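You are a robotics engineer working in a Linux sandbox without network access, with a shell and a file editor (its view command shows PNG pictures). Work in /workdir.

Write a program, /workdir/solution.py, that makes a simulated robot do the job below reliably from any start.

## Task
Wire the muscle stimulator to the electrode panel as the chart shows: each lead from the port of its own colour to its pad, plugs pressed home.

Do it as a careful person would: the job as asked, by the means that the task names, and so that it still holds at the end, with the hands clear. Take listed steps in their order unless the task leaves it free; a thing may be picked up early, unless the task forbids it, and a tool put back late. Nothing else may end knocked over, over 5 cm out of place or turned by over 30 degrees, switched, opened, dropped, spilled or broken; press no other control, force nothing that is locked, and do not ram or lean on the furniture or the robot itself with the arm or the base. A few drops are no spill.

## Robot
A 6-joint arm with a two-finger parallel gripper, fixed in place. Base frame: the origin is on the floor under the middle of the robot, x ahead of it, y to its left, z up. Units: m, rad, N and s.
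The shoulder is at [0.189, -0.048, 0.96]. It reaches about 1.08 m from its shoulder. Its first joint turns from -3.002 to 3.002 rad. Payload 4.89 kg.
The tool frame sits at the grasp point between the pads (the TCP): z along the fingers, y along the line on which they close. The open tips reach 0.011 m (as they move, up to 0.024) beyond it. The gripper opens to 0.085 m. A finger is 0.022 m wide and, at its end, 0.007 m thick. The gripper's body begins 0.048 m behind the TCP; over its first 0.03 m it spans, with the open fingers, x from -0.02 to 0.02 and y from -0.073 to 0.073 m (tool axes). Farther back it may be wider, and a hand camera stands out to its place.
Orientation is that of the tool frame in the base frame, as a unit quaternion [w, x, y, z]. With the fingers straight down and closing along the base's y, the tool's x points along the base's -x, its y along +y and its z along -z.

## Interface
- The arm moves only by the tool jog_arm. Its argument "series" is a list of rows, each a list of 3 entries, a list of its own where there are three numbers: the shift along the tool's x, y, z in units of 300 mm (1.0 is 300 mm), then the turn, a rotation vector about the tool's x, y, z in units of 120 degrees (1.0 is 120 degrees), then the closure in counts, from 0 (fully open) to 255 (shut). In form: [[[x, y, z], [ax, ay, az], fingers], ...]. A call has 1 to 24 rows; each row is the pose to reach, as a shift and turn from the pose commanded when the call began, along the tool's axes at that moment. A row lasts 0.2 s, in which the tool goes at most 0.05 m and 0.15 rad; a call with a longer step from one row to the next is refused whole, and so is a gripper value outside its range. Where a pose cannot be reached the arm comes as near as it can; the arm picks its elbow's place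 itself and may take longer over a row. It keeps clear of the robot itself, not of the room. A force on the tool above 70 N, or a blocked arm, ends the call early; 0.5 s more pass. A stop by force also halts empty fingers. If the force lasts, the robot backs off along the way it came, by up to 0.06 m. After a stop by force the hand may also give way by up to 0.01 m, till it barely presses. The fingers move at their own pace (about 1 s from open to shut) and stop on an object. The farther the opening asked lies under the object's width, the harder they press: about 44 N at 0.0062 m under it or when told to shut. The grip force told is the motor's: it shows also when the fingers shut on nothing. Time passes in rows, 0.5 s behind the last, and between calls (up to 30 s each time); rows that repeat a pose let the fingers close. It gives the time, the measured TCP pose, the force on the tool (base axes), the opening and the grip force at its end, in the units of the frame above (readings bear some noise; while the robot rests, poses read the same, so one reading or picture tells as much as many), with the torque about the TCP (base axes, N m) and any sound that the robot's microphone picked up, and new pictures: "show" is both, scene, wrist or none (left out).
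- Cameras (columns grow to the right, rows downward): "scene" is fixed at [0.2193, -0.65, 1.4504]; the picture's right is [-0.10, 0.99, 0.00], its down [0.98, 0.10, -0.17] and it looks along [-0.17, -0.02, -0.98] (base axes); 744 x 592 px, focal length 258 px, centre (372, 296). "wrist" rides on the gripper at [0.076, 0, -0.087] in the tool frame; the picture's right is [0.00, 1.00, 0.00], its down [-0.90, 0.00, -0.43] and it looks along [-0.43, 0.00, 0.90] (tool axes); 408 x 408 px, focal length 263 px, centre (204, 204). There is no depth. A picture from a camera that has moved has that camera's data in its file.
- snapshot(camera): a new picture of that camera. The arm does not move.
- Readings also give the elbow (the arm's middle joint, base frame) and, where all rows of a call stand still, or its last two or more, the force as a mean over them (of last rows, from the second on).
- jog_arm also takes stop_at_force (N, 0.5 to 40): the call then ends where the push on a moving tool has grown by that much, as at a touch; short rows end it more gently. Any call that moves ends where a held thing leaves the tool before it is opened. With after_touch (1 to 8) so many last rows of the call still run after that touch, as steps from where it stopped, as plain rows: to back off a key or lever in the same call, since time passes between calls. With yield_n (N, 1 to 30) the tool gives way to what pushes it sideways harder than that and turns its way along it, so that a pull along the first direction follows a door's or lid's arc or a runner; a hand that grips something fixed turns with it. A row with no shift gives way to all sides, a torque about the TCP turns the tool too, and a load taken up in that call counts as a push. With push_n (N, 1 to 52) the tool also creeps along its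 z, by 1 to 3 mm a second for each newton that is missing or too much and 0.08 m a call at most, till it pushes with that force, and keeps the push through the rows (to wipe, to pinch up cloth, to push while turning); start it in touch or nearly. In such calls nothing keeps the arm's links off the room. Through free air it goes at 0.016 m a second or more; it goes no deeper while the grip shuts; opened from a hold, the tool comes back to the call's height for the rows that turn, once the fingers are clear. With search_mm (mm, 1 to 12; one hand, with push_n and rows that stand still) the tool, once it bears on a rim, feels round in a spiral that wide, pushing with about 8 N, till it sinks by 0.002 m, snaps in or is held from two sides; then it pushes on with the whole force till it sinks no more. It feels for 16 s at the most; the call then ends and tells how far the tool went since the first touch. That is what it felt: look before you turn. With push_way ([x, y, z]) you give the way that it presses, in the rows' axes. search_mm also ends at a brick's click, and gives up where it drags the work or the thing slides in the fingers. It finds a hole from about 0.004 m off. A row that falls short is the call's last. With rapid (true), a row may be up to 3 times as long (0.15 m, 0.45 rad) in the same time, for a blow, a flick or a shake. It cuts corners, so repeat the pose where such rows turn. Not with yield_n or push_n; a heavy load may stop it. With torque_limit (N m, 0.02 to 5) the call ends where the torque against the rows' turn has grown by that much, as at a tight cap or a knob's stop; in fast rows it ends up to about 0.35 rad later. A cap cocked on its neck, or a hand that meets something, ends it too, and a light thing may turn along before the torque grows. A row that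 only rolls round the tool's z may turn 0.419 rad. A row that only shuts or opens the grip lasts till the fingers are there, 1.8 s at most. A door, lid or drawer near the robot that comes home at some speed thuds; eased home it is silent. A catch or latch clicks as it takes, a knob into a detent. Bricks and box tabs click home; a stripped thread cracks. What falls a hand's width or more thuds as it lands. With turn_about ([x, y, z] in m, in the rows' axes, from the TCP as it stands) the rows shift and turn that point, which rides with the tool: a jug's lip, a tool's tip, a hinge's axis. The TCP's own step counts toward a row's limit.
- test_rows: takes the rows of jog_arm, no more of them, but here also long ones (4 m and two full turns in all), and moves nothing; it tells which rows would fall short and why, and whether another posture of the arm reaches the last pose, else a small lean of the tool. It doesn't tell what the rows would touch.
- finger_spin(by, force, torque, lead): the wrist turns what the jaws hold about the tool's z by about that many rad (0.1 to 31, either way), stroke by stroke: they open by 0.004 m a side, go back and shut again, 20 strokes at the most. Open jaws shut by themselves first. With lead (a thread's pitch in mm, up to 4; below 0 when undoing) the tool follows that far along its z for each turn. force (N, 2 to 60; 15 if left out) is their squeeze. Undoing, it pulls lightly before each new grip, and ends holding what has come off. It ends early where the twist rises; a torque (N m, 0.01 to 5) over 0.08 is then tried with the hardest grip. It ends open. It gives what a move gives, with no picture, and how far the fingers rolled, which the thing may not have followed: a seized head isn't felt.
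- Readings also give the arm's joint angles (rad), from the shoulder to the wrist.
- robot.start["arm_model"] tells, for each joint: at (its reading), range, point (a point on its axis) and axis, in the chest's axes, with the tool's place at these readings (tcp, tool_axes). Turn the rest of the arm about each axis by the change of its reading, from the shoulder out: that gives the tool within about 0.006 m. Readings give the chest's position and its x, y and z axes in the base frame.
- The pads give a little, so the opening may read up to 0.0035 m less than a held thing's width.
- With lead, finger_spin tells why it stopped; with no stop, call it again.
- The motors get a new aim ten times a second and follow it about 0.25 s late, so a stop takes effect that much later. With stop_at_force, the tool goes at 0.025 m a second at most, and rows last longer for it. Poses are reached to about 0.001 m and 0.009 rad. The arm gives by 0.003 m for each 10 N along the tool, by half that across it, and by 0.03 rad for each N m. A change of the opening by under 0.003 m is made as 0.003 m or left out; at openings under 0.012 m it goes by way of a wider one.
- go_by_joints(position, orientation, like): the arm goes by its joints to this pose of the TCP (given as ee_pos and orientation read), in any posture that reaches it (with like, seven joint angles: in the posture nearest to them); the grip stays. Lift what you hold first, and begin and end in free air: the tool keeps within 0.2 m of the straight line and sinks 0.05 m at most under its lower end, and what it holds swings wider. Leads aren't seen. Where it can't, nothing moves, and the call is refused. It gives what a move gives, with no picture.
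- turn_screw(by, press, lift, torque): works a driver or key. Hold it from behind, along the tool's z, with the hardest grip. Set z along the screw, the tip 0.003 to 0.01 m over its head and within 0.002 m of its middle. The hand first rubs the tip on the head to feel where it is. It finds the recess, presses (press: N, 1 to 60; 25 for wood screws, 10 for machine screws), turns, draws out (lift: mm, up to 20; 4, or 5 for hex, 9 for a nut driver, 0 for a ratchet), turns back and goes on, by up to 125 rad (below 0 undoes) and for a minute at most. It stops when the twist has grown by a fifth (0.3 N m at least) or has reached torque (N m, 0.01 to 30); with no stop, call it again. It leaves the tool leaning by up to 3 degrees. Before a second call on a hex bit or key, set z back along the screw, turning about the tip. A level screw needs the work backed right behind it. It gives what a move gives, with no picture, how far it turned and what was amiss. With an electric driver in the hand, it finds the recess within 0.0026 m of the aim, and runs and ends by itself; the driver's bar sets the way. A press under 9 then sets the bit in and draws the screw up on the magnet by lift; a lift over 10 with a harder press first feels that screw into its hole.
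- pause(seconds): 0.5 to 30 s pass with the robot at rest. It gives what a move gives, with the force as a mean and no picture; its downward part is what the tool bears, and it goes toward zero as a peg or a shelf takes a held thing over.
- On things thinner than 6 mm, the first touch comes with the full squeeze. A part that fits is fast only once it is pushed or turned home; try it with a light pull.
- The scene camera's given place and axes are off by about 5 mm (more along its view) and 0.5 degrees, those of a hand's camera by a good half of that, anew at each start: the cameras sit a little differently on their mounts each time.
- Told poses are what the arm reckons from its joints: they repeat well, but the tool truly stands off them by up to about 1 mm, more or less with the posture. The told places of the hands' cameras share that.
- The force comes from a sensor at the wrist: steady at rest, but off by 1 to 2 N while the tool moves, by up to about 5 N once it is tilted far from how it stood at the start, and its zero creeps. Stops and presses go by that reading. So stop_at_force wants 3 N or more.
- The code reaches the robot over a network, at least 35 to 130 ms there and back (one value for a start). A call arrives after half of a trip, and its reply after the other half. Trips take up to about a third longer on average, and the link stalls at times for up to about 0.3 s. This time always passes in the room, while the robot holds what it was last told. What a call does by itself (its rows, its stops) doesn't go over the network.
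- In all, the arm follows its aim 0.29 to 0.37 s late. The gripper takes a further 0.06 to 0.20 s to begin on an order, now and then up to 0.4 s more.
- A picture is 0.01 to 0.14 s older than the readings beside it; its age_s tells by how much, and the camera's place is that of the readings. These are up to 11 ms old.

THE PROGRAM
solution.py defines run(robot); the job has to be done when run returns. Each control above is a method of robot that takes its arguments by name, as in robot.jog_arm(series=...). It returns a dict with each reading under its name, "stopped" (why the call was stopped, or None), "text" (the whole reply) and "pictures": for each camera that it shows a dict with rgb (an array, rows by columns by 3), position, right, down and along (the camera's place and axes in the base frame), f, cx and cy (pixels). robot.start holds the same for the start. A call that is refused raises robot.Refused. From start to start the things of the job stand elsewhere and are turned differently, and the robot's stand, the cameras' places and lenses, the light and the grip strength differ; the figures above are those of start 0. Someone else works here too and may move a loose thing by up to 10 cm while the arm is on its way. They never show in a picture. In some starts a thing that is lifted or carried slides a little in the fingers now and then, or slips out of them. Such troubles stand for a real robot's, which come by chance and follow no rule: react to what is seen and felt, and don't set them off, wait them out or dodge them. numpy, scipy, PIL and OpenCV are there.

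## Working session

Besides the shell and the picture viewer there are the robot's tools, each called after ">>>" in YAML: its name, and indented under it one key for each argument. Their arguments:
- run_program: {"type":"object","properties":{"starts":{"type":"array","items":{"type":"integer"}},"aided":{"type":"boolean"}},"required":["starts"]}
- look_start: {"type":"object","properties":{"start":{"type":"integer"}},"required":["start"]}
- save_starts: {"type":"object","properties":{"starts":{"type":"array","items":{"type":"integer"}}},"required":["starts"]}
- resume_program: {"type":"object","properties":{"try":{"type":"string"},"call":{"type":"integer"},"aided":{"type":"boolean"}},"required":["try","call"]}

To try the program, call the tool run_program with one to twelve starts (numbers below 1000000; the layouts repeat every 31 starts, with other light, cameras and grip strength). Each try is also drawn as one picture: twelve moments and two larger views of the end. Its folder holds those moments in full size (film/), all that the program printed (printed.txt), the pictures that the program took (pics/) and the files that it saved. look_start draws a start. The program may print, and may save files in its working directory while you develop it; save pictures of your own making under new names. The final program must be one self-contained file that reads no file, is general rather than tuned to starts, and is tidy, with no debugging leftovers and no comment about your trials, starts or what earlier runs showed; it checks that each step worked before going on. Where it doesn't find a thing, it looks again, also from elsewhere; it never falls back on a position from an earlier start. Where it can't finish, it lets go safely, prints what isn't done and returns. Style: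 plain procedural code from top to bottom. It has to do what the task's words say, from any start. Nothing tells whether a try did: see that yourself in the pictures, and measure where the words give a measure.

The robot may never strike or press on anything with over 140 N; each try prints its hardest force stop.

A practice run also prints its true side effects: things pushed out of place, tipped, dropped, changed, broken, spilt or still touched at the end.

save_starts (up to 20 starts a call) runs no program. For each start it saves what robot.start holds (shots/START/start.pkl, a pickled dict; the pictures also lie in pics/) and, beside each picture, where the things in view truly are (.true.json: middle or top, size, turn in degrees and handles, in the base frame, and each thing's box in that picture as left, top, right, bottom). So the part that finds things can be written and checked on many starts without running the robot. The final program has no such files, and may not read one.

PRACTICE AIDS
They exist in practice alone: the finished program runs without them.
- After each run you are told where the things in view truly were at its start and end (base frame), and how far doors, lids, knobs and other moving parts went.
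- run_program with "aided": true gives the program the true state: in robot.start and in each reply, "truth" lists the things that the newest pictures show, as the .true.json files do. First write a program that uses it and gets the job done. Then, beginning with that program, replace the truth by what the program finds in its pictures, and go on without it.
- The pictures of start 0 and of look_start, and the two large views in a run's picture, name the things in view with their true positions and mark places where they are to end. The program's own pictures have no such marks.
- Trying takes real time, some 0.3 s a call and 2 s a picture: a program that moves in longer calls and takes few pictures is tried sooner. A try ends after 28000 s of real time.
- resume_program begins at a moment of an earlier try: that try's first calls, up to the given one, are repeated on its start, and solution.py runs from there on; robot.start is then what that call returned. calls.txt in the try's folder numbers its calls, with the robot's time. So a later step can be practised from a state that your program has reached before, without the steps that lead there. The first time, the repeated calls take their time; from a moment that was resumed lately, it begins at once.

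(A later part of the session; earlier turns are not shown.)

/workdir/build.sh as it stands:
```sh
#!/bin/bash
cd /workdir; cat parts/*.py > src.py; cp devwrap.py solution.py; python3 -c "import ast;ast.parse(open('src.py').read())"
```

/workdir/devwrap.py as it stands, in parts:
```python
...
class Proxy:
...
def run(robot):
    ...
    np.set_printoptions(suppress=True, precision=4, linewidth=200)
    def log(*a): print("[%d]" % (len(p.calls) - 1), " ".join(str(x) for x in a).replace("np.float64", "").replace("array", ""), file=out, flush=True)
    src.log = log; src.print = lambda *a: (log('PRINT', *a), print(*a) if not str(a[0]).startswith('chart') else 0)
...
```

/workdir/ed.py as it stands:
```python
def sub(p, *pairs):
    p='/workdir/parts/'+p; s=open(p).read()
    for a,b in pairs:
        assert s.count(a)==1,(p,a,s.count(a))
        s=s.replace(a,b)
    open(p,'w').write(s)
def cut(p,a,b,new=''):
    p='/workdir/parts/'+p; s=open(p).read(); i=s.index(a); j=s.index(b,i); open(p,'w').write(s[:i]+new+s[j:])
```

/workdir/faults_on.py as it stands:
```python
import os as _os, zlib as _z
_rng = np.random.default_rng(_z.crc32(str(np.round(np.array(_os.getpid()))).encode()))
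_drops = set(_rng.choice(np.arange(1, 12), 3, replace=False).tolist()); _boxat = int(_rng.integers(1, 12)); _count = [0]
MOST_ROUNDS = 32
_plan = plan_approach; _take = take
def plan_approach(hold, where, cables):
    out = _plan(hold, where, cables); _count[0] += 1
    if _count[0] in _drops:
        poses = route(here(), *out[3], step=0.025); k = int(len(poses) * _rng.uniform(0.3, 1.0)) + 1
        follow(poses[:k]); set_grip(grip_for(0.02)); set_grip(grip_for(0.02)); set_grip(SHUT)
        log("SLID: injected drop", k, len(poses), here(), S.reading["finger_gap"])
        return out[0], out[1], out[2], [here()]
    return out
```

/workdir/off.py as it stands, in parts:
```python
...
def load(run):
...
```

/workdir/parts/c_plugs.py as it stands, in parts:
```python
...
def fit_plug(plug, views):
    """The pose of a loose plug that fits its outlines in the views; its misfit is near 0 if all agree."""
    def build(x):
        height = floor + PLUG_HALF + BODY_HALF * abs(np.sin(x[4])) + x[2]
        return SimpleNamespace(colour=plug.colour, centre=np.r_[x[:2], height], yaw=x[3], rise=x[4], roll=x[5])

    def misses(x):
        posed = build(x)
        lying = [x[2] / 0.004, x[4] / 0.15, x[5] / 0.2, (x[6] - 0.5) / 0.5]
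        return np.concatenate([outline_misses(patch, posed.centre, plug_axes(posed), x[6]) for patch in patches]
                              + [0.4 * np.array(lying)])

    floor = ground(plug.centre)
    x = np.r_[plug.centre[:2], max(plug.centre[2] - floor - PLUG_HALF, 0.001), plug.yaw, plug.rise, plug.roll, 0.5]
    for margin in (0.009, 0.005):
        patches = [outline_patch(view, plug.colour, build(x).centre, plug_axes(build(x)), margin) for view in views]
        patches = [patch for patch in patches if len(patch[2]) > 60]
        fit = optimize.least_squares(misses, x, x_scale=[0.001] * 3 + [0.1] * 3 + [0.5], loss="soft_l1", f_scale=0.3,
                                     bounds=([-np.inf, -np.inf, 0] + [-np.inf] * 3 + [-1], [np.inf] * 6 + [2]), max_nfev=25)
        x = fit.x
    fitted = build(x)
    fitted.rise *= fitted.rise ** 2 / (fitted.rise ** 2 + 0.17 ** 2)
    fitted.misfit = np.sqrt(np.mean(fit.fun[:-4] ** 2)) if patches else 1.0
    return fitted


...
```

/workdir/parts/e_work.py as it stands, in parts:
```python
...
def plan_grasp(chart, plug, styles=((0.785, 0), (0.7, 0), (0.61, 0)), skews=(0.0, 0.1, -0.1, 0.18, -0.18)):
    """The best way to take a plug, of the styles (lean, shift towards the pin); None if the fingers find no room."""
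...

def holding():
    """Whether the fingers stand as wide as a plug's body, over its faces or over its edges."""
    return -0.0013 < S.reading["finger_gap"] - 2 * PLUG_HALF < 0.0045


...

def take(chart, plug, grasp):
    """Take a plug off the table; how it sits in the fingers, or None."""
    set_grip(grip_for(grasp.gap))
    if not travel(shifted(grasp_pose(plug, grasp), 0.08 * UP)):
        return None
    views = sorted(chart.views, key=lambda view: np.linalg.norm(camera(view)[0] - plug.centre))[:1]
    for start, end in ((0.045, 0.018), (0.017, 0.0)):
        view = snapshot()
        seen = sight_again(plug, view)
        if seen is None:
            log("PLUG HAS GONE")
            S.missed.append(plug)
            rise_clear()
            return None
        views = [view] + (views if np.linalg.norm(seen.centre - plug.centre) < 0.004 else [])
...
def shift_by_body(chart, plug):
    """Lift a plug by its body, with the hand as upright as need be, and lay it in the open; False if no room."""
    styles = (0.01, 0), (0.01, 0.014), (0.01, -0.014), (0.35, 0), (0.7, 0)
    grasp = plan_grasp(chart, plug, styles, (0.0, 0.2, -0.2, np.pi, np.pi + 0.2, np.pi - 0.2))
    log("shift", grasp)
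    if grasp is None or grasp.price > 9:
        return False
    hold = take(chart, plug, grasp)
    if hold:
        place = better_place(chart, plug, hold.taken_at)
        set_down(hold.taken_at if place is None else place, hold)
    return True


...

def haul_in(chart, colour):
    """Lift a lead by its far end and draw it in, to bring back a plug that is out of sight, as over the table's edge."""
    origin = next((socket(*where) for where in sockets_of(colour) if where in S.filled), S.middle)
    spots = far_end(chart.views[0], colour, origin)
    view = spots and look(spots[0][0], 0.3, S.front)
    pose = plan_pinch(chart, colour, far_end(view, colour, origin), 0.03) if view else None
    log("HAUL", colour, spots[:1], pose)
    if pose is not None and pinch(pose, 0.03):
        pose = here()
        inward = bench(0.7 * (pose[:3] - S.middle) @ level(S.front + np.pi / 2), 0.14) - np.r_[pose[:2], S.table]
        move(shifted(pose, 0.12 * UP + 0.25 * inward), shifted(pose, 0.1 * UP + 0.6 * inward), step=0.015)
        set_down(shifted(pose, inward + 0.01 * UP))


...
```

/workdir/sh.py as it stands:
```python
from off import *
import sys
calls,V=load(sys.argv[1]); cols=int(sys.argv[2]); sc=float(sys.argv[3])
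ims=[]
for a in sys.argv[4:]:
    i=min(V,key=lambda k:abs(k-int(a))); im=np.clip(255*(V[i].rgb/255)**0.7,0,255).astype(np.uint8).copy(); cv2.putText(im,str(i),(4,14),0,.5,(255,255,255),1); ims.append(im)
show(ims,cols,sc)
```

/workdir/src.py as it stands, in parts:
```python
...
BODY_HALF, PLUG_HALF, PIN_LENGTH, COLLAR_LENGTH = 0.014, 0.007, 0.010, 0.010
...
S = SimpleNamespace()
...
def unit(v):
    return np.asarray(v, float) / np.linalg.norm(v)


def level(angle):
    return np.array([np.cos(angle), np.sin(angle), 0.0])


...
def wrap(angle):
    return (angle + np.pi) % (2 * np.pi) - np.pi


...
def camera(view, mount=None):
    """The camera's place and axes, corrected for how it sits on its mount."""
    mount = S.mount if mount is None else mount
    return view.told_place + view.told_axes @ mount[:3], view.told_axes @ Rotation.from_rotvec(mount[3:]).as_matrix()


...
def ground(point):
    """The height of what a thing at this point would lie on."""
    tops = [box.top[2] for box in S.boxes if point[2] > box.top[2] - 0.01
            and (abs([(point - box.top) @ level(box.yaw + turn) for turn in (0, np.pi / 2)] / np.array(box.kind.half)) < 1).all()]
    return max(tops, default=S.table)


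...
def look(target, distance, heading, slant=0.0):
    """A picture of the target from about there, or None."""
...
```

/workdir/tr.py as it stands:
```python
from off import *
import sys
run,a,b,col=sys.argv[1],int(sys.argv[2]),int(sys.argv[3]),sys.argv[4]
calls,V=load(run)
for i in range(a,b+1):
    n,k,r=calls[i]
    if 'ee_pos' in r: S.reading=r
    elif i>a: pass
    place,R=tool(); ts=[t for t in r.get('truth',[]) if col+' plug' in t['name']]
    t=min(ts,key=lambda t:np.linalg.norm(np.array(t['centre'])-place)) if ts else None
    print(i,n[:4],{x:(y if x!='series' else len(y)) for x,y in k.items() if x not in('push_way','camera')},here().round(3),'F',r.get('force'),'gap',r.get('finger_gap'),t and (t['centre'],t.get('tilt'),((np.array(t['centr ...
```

```bash
cd /workdir && cat off.py; cat > /tmp/sz.py <<'E'
import glob,pickle,sys,re,numpy as np
names=['green','red','yellow','blue','orange']; rows=[]
for d in sorted(sum((glob.glob('/workdir/runs/%s_*'%a) for a in sys.argv[1:]),[])):
    calls=pickle.load(open(d+'/calls.pkl','rb')); last={}
    for l in open(d+'/log.txt'):
        m=re.match(r'\[(\d+)\] plug ',l)
        if m:
            for c,p,y,r in re.findall(r'\((\d), \(\[([^\]]*)\]\), \(([^)]*)\), \(([^)]*)\)',l):
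                last.setdefault((int(m.group(1)),int(c)),[]).append((np.array([float(x) for x in p.split(',')]),float(r)))
        m=re.match(r'\[(\d+)\] CHOICE (\d)',l)
        if m: col=int(m.group(2)); at=int(m.group(1)); first=True
        m=re.match(r'\[(\d+)\] refit \[(.*)\] \S+ (\S+)',l)
        if m and first:
            first=False; b=int(m.group(1)); p=np.array([float(x) for x in m.group(2).split()])
            c=[t for t in calls[b][2].get('truth',[]) if t['name']==names[col]+' plug']
            if not c or (at,col) not in last: continue
            t=min(c,key=lambda t:np.linalg.norm(np.array(t['centre'])-p)); s=min(last[at,col],key=lambda s:np.linalg.norm(s[0]-p))
            rows.append((d[-11:],b,s[0][2],s[1],p[2],float(m.group(3)),t['centre'][2],t.get('tilt',0)))
A=np.array([r[2:] for r in rows]); flat=(abs(A[:,5]-90)<4)&(A[:,4]<0.7485)
print(len(A),flat.sum(),'survey z flat',np.percentile(A[flat,0],[5,50,90,95,99]),'refit',np.percentile(A[flat,2],[5,50,90,95,99]))
for r,f in zip(rows,flat):
    if not f: print(r)
E
python3 /tmp/sz.py 028 030 031 | sed 's/np.float64//g'
```

```text
import pickle, numpy as np, importlib, cv2, glob
from PIL import Image
from types import SimpleNamespace
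import src
from src import *
np.set_printoptions(suppress=True, precision=4, linewidth=200)
src.log=lambda *a: print('  ',*a)
def load(run):
    calls=pickle.load(open(f'/workdir/runs/{run}/calls.pkl','rb'))
    S.joint_range = np.delete(np.array(calls[0][2]["arm_model"]["range"], float), 2, axis=0)
    S.mount=np.zeros(6); views={}
    class R:
        def snapshot(s,camera): return s.r
    S.robot=R()
    for i,(n,k,r) in enumerate(calls):
        if 'ee_pos' in r: S.reading=r
        if n=='snapshot' and 'wrist' in r['pictures']:
            S.robot.r=r; v=snapshot(); v.truth=r.get('truth'); v.i=i; views[i]=v
    return calls,views
def show(ims,cols=4,scale=1,out='v/a.png'):
    ims=[np.clip(i if i.ndim==3 else np.dstack([i]*3),0,255).astype(np.uint8) for i in ims]
    ims=[cv2.resize(i,None,fx=scale,fy=scale,interpolation=cv2.INTER_CUBIC if scale>1 else cv2.INTER_AREA) for i in ims]
    h=max(i.shape[0] for i in ims);w=max(i.shape[1] for i in ims);rows=-(-len(ims)//cols)
    o=np.zeros((rows*h,min(cols,len(ims))*w,3),np.uint8)
    for k,i in enumerate(ims): o[k//cols*h:k//cols*h+i.shape[0],k%cols*w:k%cols*w+i.shape[1]]=i
    Image.fromarray(o).save('/workdir/'+out)
283 252 survey z flat [0.7465   0.7475   0.7491   0.750345 0.752647] refit [0.7464   0.7473   0.7488   0.75     0.752496]
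('028_start24', 220, (0.7462), 0.0, (0.7471), 0.0, 0.748, 86)
('028_start26', 237, (0.7494), -0.09, (0.7473), -0.0, 0.748, 85)
('028_start29', 144, (0.749), -0.01, (0.7481), 0.0, 0.748, 86)
('030_start34', 233, (0.7507), -0.03, (0.7476), -0.0, 0.748, 84)
('030_start39', 144, (0.7489), -0.1, (0.7491), -0.11, 0.748, 86)
('031_start31', 270, (0.7495), -0.08, (0.749), -0.04, 0.75, 81)
('031_start31', 421, (0.7634), -0.78, (0.7596), -0.72, 0.758, 43)
('031_start35', 390, (0.7538), -0.46, (0.7493), -0.09, 0.753, 63)
('031_start35', 413, (0.7513), -0.13, (0.7486), -0.04, 0.751, 72)
('031_start35', 459, (0.7517), -0.28, (0.7499), -0.14, 0.752, 65)
('031_start35', 491, (0.7521), -0.32, (0.7497), -0.12, 0.752, 64)
('031_start35', 525, (0.7525), -0.35, (0.7509), -0.19, 0.753, 62)
('031_start35', 555, (0.7532), -0.35, (0.7528), -0.38, 0.753, 62)
('031_start37', 115, (0.7525), -0.33, (0.7553), -0.09, 0.754, 68)
('031_start37', 467, (0.7919), 0.0, (0.7954), 0.15, 0.793, 90)
('031_start37', 485, (0.7917), -0.0, (0.7954), 0.15, 0.793, 90)
('031_start40', 165, (0.757), -0.8, (0.7599), -0.7, 0.758, 42)
('031_start40', 353, (0.7945), -0.11, (0.7935), 0.03, 0.793, 90)
('031_start40', 371, (0.794), -0.12, (0.7936), 0.03, 0.793, 90)
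('031_start45', 183, (0.7495), 0.07, (0.7529), 0.04, 0.751, 100)
('031_start45', 213, (0.7499), -0.13, (0.755), -0.01, 0.751, 80)
('031_start45', 302, (0.7524), 0.36, (0.7553), 0.23, 0.751, 112)
('031_start45', 401, (0.7558), -0.67, (0.7565), -0.74, 0.758, 43)
('031_start45', 422, (0.7467), -0.0, (0.749), -0.08, 0.749, 83)
('031_start45', 649, (0.7513), 0.27, (0.7539), 0.15, 0.752, 112)
('031_start45', 760, (0.748), -0.01, (0.7478), -0.0, 0.643, 7)
('031_start50', 168, (0.7488), -0.05, (0.7497), -0.12, 0.75, 80)
('031_start50', 259, (0.748), -0.02, (0.7487), -0.05, 0.749, 83)
('031_start50', 293, (0.7605), 0.24, (0.7503), 0.16, 0.758, 42)
('031_start50', 370, (0.7513), -0.25, (0.7498), -0.13, 0.752, 65)
('031_start50', 396, (0.7497), -0.13, (0.7486), -0.04, 0.751, 76)
```

```bash
cd /workdir && python3 - <<'E'
from ed import *
sub('c_plugs.py',
("""    fitted.rise *= fitted.rise ** 2 / (fitted.rise ** 2 + 0.17 ** 2)
""","""    if all(abs(unit(fitted.centre - camera(view)[0]) @ level(fitted.yaw + np.pi / 2)) < 0.7 for view in views):
        fitted.rise *= fitted.rise ** 2 / (fitted.rise ** 2 + 0.17 ** 2)
    fitted.views = views
"""),
('''    """The pose of a loose plug that fits its outlines in the views; its misfit is near 0 if all agree."""
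''','''    """The pose of a loose plug that fits its outlines in the views; its misfit is near 0 if all agree.

    A slight rise is only believed if one of the views is from the side.
    """
'''))
sub('e_work.py',
("""    views = sorted(chart.views, key=lambda view: np.linalg.norm(camera(view)[0] - plug.centre))[:1]
""","""    views = plug.views[:1]
"""),
("def take(chart, plug, grasp):","def take(plug, grasp):"),
("""    hold = take(chart, plug, grasp)
    if hold:
        place""","""    hold = take(plug, grasp)
    if hold:
        place"""),
("""    hold = take(chart, plug, grasp)
    if hold and""","""    hold = take(plug, grasp)
    if hold and"""),
('''def holding():''','''def see_tilt(plug):
    """Bring a plug's pose up to date with a picture from its side, which shows how it is tilted."""
    view = look(plug.centre, 0.2, plug.yaw + np.pi / 2 * np.sign(wrap(S.front - plug.yaw)), 0.9)
    fitted = view and fit_plug(plug, [view] + plug.views[:2])
    log("TILT", plug.centre, round(plug.rise, 2), fitted and (fitted.centre, round(fitted.rise, 2), round(fitted.roll, 2), round(fitted.misfit, 2)))
    if fitted and fitted.misfit < 0.23:
        vars(plug).update(vars(fitted))


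def holding():'''),
("""        haul_in(chart, colour)
        return False
""","""        haul_in(chart, colour)
        return False
    if S.tries[colour] or plug.centre[2] - ground(plug.centre) > PLUG_HALF + 0.0015:
        see_tilt(plug)
        grasp = plan_grasp(chart, plug)
"""))
E
./build.sh; rm -f faults_on.py; python3 sh.py 031_start37 3 1.2 456 462 470 540 559 560; cp v/a.png v/b.png; python3 sh.py 031_start40 3 1.2 350 353 372 590 600 606
```

```text
(no output)
```

View /workdir/v/b.png

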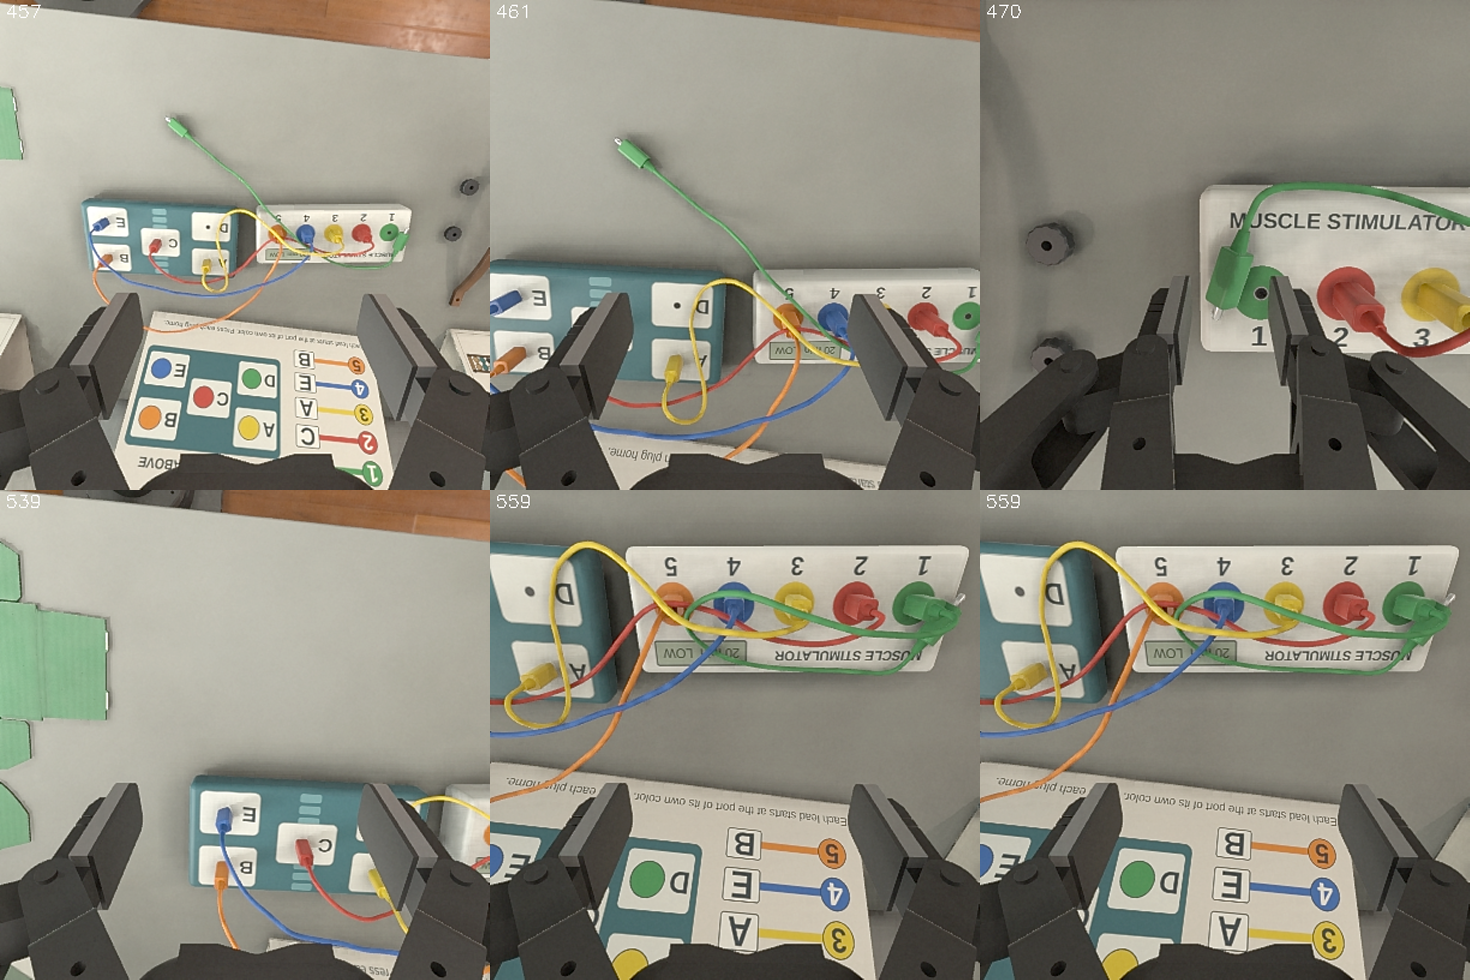

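View /workdir/v/a.png

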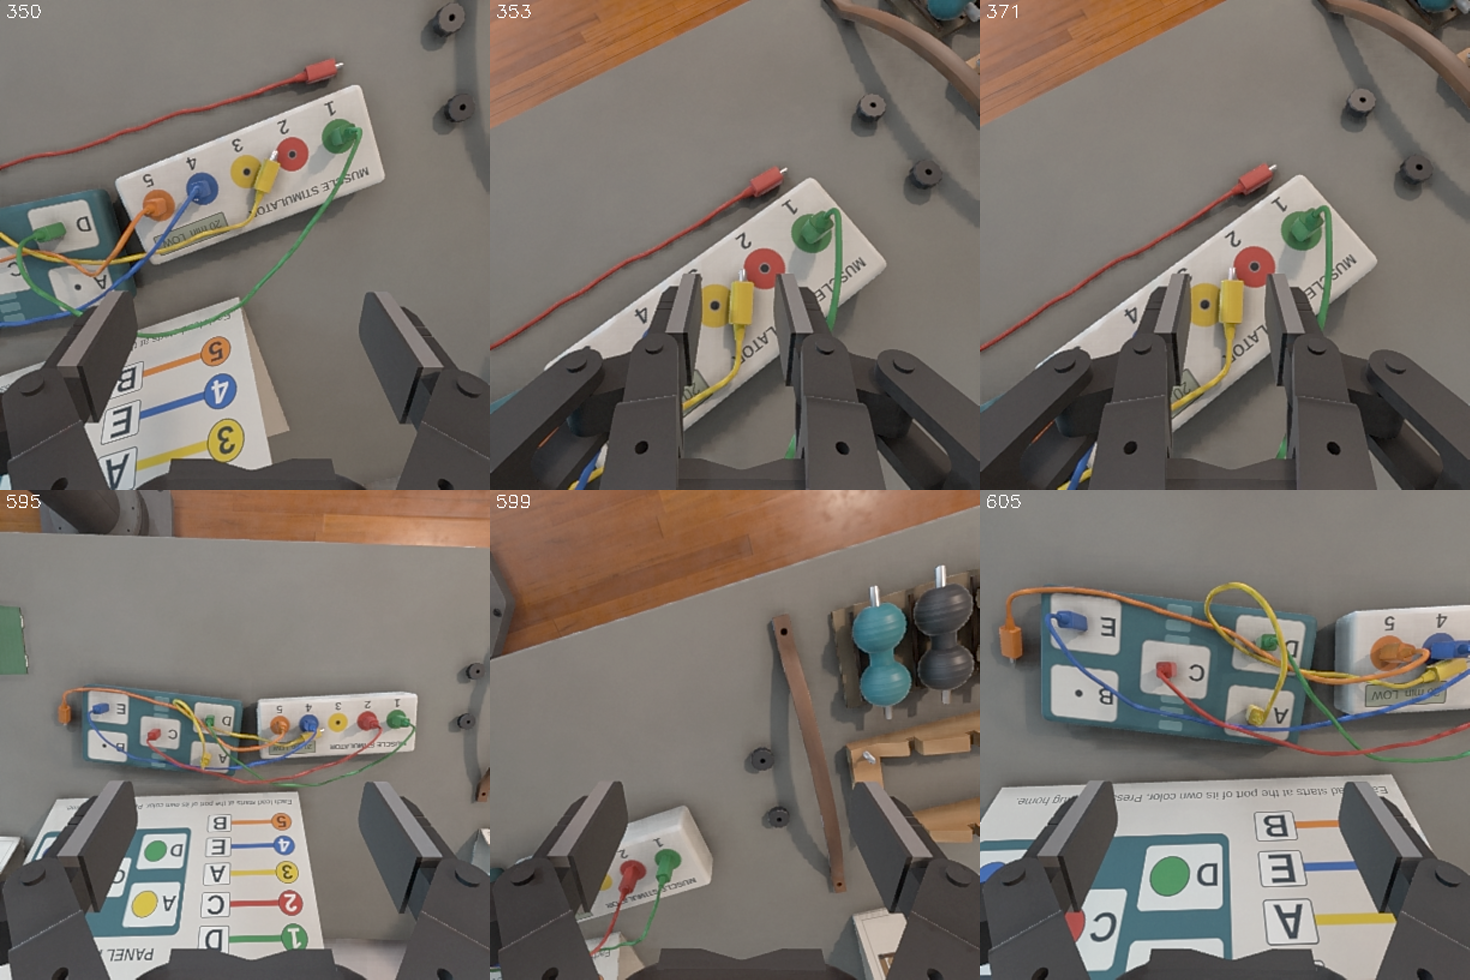

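```bash
cd /workdir && awk -F'[][]' '$2>=200 && $2<=432' runs/031_start40/log.txt | grep -v -e '] option' -e '] lead ' -e '] box [01] ' -e '] touch' -e '] plug \[\]' -e probe -e collar -e loaded | cut -c1-170 | sed -n 1,130p; python3 tr.py 031_start40 352 361 yellow | cut -c1-230
```

```text
[201] refit [ 0.2828 -0.4446  0.7471] -3.077 0.0 0.03 0.12 3
[204] gap 0.0135 43.8 [-1.8, 0.4, 1.9]
[204] seat [-0.0036  0.      0.0248] 0.784
[209] SLID: injected drop 19 21 [ 0.2275 -0.5718  0.8628  2.5966 -0.788 ] 0.0
[209] approach 7.6 turn 1.0 run-up 0.0 1
[210] CARRY STOPPED None 0.0
[210] FAILED
[217] plug [(0, ([ 0.3669, -0.4565,  0.7474]), (2.92), (0.01), (-0.06), (0.11)), (0, ([ 0.8177, -0.4127,  0.7475]), (0.02), (0.01), (0.04), (0.17))]
[217] plug [(1, ([ 0.7298, -0.477 ,  0.7476]), (0.02), (0.02), (0.05), (0.1)), (1, ([ 0.2701, -0.4758,  0.7478]), (-3.16), (0.03), (-0.03), (0.1))]
[217] plug [(2, ([ 0.6511, -0.557 ,  0.7935]), (0.91), (-0.07), (0.23), (0.16)), (2, ([ 0.3076, -0.4034,  0.7466]), (2.19), (0.0), (0.05), (0.08))]
[217] plug [(4, ([ 0.2166, -0.5942,  0.7504]), (-2.16), (-0.22), (0.21), (0.17))]
[217] CHOICE 4 (1, 1) None
[217] shift namespace(lean=0.01, along=0.014, gap=(0.021000000000000005), skew=3.141592653589793, lift=0.0022, price=(7.4619503941147105))
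[220] PLUG HAS GONE
[226] plug [(0, ([ 0.3679, -0.4568,  0.7486]), (2.93), (0.07), (-0.02), (0.13)), (0, ([ 0.819 , -0.4129,  0.7466]), (0.02), (0.0), (0.02), (0.16))]
[226] plug [(1, ([ 0.7294, -0.4769,  0.7476]), (0.01), (0.02), (0.06), (0.1)), (1, ([ 0.2699, -0.4759,  0.7474]), (-3.16), (0.01), (-0.06), (0.08))]
[226] plug [(2, ([ 0.6502, -0.5569,  0.7938]), (0.9), (-0.1), (0.23), (0.16)), (2, ([ 0.3077, -0.4035,  0.7465]), (2.2), (-0.0), (0.06), (0.08))]
[226] plug [(4, ([ 0.2178, -0.593 ,  0.7508]), (-2.11), (-0.21), (0.22), (0.17))]
[226] CHOICE 4 (1, 1) None
[226] pinch inf None
[226] DRAG [ 0.2144 -0.591   0.7818 -2.1082  0.    ] 3.0
[236] plug [(0, ([ 0.3671, -0.4571,  0.7487]), (2.93), (0.08), (-0.0), (0.13)), (0, ([ 0.8188, -0.4127,  0.747 ]), (0.03), (0.0), (0.01), (0.15))]
[236] plug [(1, ([ 0.7298, -0.477 ,  0.7473]), (0.01), (0.01), (0.09), (0.1)), (1, ([ 0.27  , -0.4759,  0.7477]), (-3.16), (0.02), (-0.02), (0.09))]
[236] plug [(2, ([ 0.6507, -0.5571,  0.7937]), (0.9), (-0.09), (0.22), (0.16)), (2, ([ 0.3076, -0.4034,  0.7469]), (2.18), (0.0), (0.07), (0.08))]
[236] plug [(4, ([ 0.2169, -0.5937,  0.7494]), (-2.08), (-0.13), (0.26), (0.17))]
[236] CHOICE 4 (1, 1) None
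[236] pinch inf None
[236] DRAG [ 0.2169 -0.5937  0.7804 -0.5066  0.    ] 3.0
[244] plug [(0, ([ 0.3668, -0.4568,  0.747 ]), (2.93), (0.0), (-0.05), (0.13)), (0, ([ 0.8179, -0.4134,  0.7483]), (0.02), (0.02), (0.1), (0.16))]
[244] plug [(1, ([ 0.7294, -0.4773,  0.7472]), (0.02), (0.01), (0.09), (0.11)), (1, ([ 0.2703, -0.476 ,  0.7476]), (-3.17), (0.02), (-0.05), (0.09))]
[244] plug [(2, ([ 0.65  , -0.5572,  0.7945]), (0.91), (-0.1), (0.23), (0.17)), (2, ([ 0.3077, -0.4037,  0.7464]), (2.21), (-0.0), (0.07), (0.08))]
[244] plug [(4, ([ 0.217 , -0.594 ,  0.7503]), (-2.12), (-0.21), (0.32), (0.16))]
[244] CHOICE 4 (1, 1) None
[244] DRAG [ 0.2136 -0.5919  0.7813 -2.1243  0.    ] 3.0
[254] plug [(0, ([ 0.3678, -0.4569,  0.7484]), (2.91), (0.06), (0.01), (0.11)), (0, ([ 0.8184, -0.4132,  0.7477]), (0.02), (0.02), (0.03), (0.16))]
[254] plug [(1, ([ 0.7299, -0.4772,  0.7469]), (0.02), (0.0), (0.09), (0.1)), (1, ([ 0.27  , -0.4763,  0.7476]), (-3.15), (0.02), (-0.05), (0.08))]
[254] plug [(2, ([ 0.6504, -0.5572,  0.794 ]), (0.89), (-0.11), (0.22), (0.17)), (2, ([ 0.3075, -0.4035,  0.7466]), (2.19), (0.0), (0.04), (0.08))]
[254] plug [(4, ([ 0.2168, -0.5939,  0.7501]), (-2.14), (-0.18), (0.22), (0.16))]
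[254] CHOICE 4 (1, 1) None
[254] DRAG [ 0.2134 -0.5918  0.7811 -2.1365  0.    ] 3.0
[264] plug [(0, ([ 0.3675, -0.4571,  0.7475]), (2.92), (0.01), (-0.03), (0.13)), (0, ([ 0.818 , -0.4129,  0.7468]), (0.03), (0.0), (-0.01), (0.15))]
[264] plug [(1, ([ 0.7299, -0.4772,  0.747 ]), (0.01), (0.0), (0.1), (0.1)), (1, ([ 0.2698, -0.476 ,  0.7476]), (3.11), (0.02), (-0.05), (0.08))]
[264] plug [(2, ([ 0.65  , -0.557 ,  0.7943]), (0.9), (-0.14), (0.25), (0.17)), (2, ([ 0.3074, -0.4034,  0.7466]), (2.19), (0.0), (0.06), (0.08))]
[264] plug [(4, ([ 0.2171, -0.594 ,  0.7491]), (-2.05), (-0.11), (0.18), (0.17))]
[264] CHOICE 4 (1, 1) None
[264] shift None
[264] pinch inf None
[264] DRAG [ 0.2171 -0.594   0.7801 -0.4771  0.    ] 3.0
[272] plug [(0, ([ 0.3683, -0.4569,  0.7491]), (2.91), (0.11), (0.02), (0.11)), (0, ([ 0.8189, -0.4127,  0.747 ]), (0.03), (0.0), (0.1), (0.14))]
[272] plug [(1, ([ 0.729 , -0.4772,  0.7474]), (0.03), (0.01), (0.02), (0.1)), (1, ([ 0.2694, -0.4761,  0.7472]), (-3.16), (0.01), (-0.05), (0.08))]
[272] plug [(2, ([ 0.6504, -0.557 ,  0.794 ]), (0.89), (-0.1), (0.23), (0.16)), (2, ([ 0.3075, -0.4035,  0.7467]), (2.19), (0.0), (0.07), (0.08))]
[272] plug [(4, ([ 0.2164, -0.5943,  0.7497]), (-2.12), (-0.15), (0.19), (0.16))]
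[272] CHOICE 4 (1, 1) None
[272] shift None
[272] pinch inf None
[272] DRAG [ 0.2164 -0.5943  0.7807 -0.5485  0.    ] 3.0
[280] plug [(0, ([ 0.3676, -0.4569,  0.7465]), (2.92), (0.0), (-0.1), (0.11)), (0, ([ 0.8186, -0.4129,  0.7473]), (0.02), (0.01), (0.09), (0.15))]
[280] plug [(1, ([ 0.7292, -0.4772,  0.7473]), (0.04), (0.01), (0.05), (0.1)), (1, ([ 0.2699, -0.476 ,  0.7479]), (-3.16), (0.03), (-0.06), (0.09))]
[280] plug [(2, ([ 0.6507, -0.5571,  0.7936]), (0.9), (-0.08), (0.18), (0.16)), (2, ([ 0.3075, -0.4035,  0.7464]), (2.19), (0.0), (0.04), (0.08))]
[280] plug [(4, ([ 0.2166, -0.594 ,  0.7502]), (-2.13), (-0.2), (0.25), (0.16))]
[280] CHOICE 0 (0, 0) (0.785, (0.027), 0.0, 0.0022, (0.0))
[285] refit [ 0.8203 -0.4103  0.7468] 0.01 0.0 0.01 0.08 1
[288] refit [ 0.8206 -0.4103  0.7464] 0.009 0.0 -0.0 0.09 2
[291] gap 0.0135 43.8 [1.4, 1.7, 1.0]
[291] seat [-0.0041  0.      0.0251] 0.791
[292] approach -6.5 turn 0.0 run-up 0.0 2
[295] hover [-0.      0.0009  0.    ] slide 0.0025 0.14 [-0.0028  0.      0.0263]
[299] pushed -0.0005 True [-1.9, -0.1, 22.7] 0.0135
[307] home 0.0004 [-2.1, 0.4, 6.7] 0.0076
[314] plug [(0, ([ 0.3638, -0.457 ,  0.7465]), (3.11), (0.0), (-0.01), (0.13))]
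[314] plug [(1, ([ 0.2684, -0.4755,  0.7465]), (-3.15), (0.0), (-0.01), (0.1)), (1, ([ 0.7296, -0.4767,  0.7477]), (0.03), (0.02), (0.07), (0.09))]
[314] plug [(2, ([ 0.3066, -0.403 ,  0.7468]), (2.16), (0.0), (-0.02), (0.09)), (2, ([ 0.5046, -0.6112,  0.7466]), (-0.11), (0.0), (-0.28), (0.19))]
[314] plug [(4, ([ 0.217 , -0.5943,  0.7502]), (-2.14), (-0.19), (0.2), (0.16))]
[314] CHOICE 0 (1, 3) (0.785, (0.027), 0.0, 0.0052, (1.5))
[319] refit [ 0.3631 -0.4569  0.7468] 3.122 0.0 0.01 0.11 2
[322] refit [ 0.3629 -0.4568  0.747 ] 3.122 0.0 0.02 0.1 3
[325] gap 0.0135 43.5 [-1.6, 0.7, 1.7]
[325] seat [-0.0055  0.      0.0274] 0.784
[326] approach 0.3 turn 0.0 run-up 0.0 2
[329] hover [-0.0001  0.0006  0.    ] slide 0.0 0.13 [-0.0055  0.      0.0274]
[333] pushed -0.0003 True [-2.2, 1.5, 22.4] 0.0135
[341] home 0.0001 [-0.4, 1.5, 6.1] 0.0073
[348] plug [(1, ([ 0.7294, -0.477 ,  0.7476]), (0.02), (0.02), (0.07), (0.11)), (1, ([ 0.2697, -0.4759,  0.7473]), (-3.15), (0.01), (-0.07), (0.08))]
[348] plug [(2, ([ 0.6501, -0.557 ,  0.7945]), (0.91), (-0.11), (0.22), (0.17)), (2, ([ 0.3052, -0.4032,  0.7465]), (2.09), (-0.0), (0.1), (0.08))]
[348] plug [(4, ([ 0.2172, -0.5932,  0.7502]), (-2.1), (-0.19), (0.21), (0.17))]
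[348] CHOICE 2 (0, 2) (0.785, (0.03), 0.1, 0.0022, (3.5))
[351] travel 3.3 1
[353] refit [ 0.6496 -0.5546  0.7935] 1.105 0.03 0.78 0.24 1
[356] refit [ 0.649 -0.556  0.803] 1.093 -0.61 0.66 0.29 1
[359] gap 0.0 35.2 [1.1, 1.9, 0.1]
[361] FAILED
[362] travel 1.8 3
[366] plug [(1, ([ 0.7297, -0.4771,  0.7479]), (0.02), (0.03), (0.04), (0.1)), (1, ([ 0.2696, -0.4764,  0.7471]), (-3.14), (0.0), (0.1), (0.09))]
[366] plug [(2, ([ 0.6502, -0.5568,  0.794 ]), (0.9), (-0.12), (0.21), (0.16)), (2, ([ 0.3058, -0.4036,  0.7466]), (2.09), (-0.0), (0.08), (0.08))]
[366] plug [(4, ([ 0.2173, -0.5939,  0.7498]), (-2.1), (-0.17), (0.23), (0.16))]
[366] CHOICE 2 (0, 2) (0.785, (0.03), 0.1, 0.0022, (3.6))
[369] travel 3.5 1
[371] refit [ 0.6499 -0.5547  0.7936] 1.092 0.03 0.78 0.23 1
[374] refit [ 0.649  -0.556   0.8025] 1.084 -0.63 0.65 0.28 1
[377] gap 0.0 35.8 [1.0, 1.5, -0.2]
[379] FAILED
[380] travel 1.8 3
[384] plug [(1, ([ 0.7308, -0.4768,  0.7467]), (0.03), (0.0), (0.13), (0.09)), (1, ([ 0.2699, -0.476 ,  0.7473]), (-3.17), (0.01), (-0.08), (0.08))]
[384] plug [(2, ([ 0.65  , -0.5569,  0.7944]), (0.89), (-0.15), (0.26), (0.17)), (2, ([ 0.3061, -0.4034,  0.7466]), (2.06), (0.0), (0.06), (0.08))]
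[384] plug [(4, ([ 0.2181, -0.5932,  0.75  ]), (-2.08), (-0.18), (0.21), (0.19))]
[384] CHOICE 2 (0, 2) (0.7, (0.021), 0.0, 0.0022, (3.6))
[384] pinch inf None
[384] DRAG [ 0.65   -0.5569  0.8254  0.8929  0.    ] 4.5
[385] travel 4.2 1
[392] plug [(1, ([ 0.7302, -0.4771,  0.747 ]), (0.0), (0.0), (0.11), (0.1)), (1, ([ 0.2699, -0.4759,  0.7475]), (-3.16), (0.01), (-0.04), (0.09))]
[392] plug [(2, ([ 0.6498, -0.5572,  0.7944]), (0.91), (-0.14), (0.26), (0.18)), (2, ([ 0.3057, -0.4035,  0.7464]), (2.08), (-0.0), (0.09), (0.09))]
[392] plug [(4, ([ 0.2175, -0.5936,  0.7498]), (-2.1), (-0.17), (0.18), (0.17))]
[392] CHOICE 2 (1, 0) (0.61, (0.027), 0.0, 0.0022, (3.2))
[397] refit [ 0.3045 -0.4023  0.7476] 2.088 -0.02 -0.01 0.09 2
[400] refit [ 0.3043 -0.4023  0.7477] 2.087 -0.02 -0.01 0.08 3
[403] gap 0.0135 44.0 [-0.1, 0.8, 0.7]
[403] seat [-0.0014 -0.      0.0248] 0.964
[404] approach 23.0 turn 1.4 run-up 0.115 4
[407] hover [0.0005 0.0001 0.    ] slide 0.0 0.27 [-0.0014  0.      0.0248]
[407] FAILED
[417] plug [(1, ([ 0.7303, -0.4767,  0.7471]), (0.03), (0.0), (0.07), (0.1)), (1, ([ 0.269 , -0.4756,  0.7464]), (3.12), (0.0), (-0.11), (0.11))]
[417] plug [(2, ([ 0.2789, -0.4071,  0.7475]), (1.4), (-0.02), (0.15), (0.09)), (2, ([ 0.5034, -0.5853,  0.7483]), (-0.12), (-0.04), (-0.22), (0.2))]
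[417] plug [(4, ([ 0.2035, -0.5532,  0.751 ]), (-1.88), (-0.27), (-0.1), (0.11))]
[417] CHOICE 1 (0, 1) None
[417] shift None
[417] pinch 5.2 [ 0.5908 -0.4744  0.7666 -0.1201  0.3   ]
[418] travel 1.3 3
[423] pinched [ 0.0002  0.0005  0.0006 -0.0013 -0.0003] 0.0007
[424] place [-0.0009  0.0375 -0.0007  0.      0.    ]
[431] plug [(1, ([ 0.7293, -0.4773,  0.7471]), (0.06), (0.0), (0.07), (0.1)), (1, ([ 0.2693, -0.4758,  0.7479]), (3.14), (0.03), (-0.14), (0.1))]
352 jog_ {'series': 6} [ 0.643 -0.567  0.897  1.013  0.677] F [1.0, 1.9, 0.4] gap 0.03 ([0.654, -0.556, 0.793], 90, array([-53.,   3.,  90.])) [] 
353 snap {} [ 0.643 -0.567  0.897  1.013  0.677] F None gap None ([0.654, -0.556, 0.793], 90, array([-53.,   3.,  90.])) [] 
354 jog_ {'series': 3} [ 0.644 -0.568  0.857  1.203  0.816] F [2.0, 2.1, -0.4] gap 0.03 ([0.654, -0.556, 0.793], 90, array([-36.,   5.,  55.])) [] 
355 jog_ {'series': 2, 'stop_at_force': 6} [ 0.644 -0.569  0.832  1.2    0.818] F [1.7, 2.4, 0.0] gap 0.03 ([0.654, -0.556, 0.793], 90, array([-17.,   5.,  38.])) [] 
356 snap {} [ 0.644 -0.569  0.832  1.2    0.818] F None gap None ([0.654, -0.556, 0.793], 90, array([-17.,   5.,  38.])) [] 
357 jog_ {'series': 4} [ 0.646 -0.561  0.845  1.194  0.482] F [0.7, 1.3, -0.8] gap 0.03 ([0.654, -0.556, 0.793], 90, array([-17.,   5.,  49.])) [] 
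358 jog_ {'series': 2, 'stop_at_force': 6} [ 0.646 -0.561  0.827  1.194  0.482] F [1.0, 1.3, -0.3] gap 0.03 ([0.654, -0.556, 0.793], 90, array([-10.,   5.,  34.])) [] 
359 jog_ {'series': 1} [ 0.646 -0.561  0.828  1.196  0.488] F [1.1, 1.9, 0.1] gap 0.0 ([0.654, -0.556, 0.793], 90, array([-9.,  5., 35.])) [] 
360 jog_ {'series': 1} [ 0.646 -0.562  0.828  1.196  0.488] F [1.0, 1.6, -0.1] gap 0.03 ([0.654, -0.556, 0.793], 90, array([-9.,  5., 35.])) [] 
361 jog_ {'series': 3} [ 0.647 -0.562  0.908  1.195  0.487] F [0.8, 1.4, -1.1] gap 0.03 ([0.654, -0.556, 0.793], 90, array([-46.,   5., 105.])) [] 
```

```bash
cd /workdir && python3 sh.py 031_start40 3 1.2 216 220 229 239 407 412
```

```text
(no output)
```

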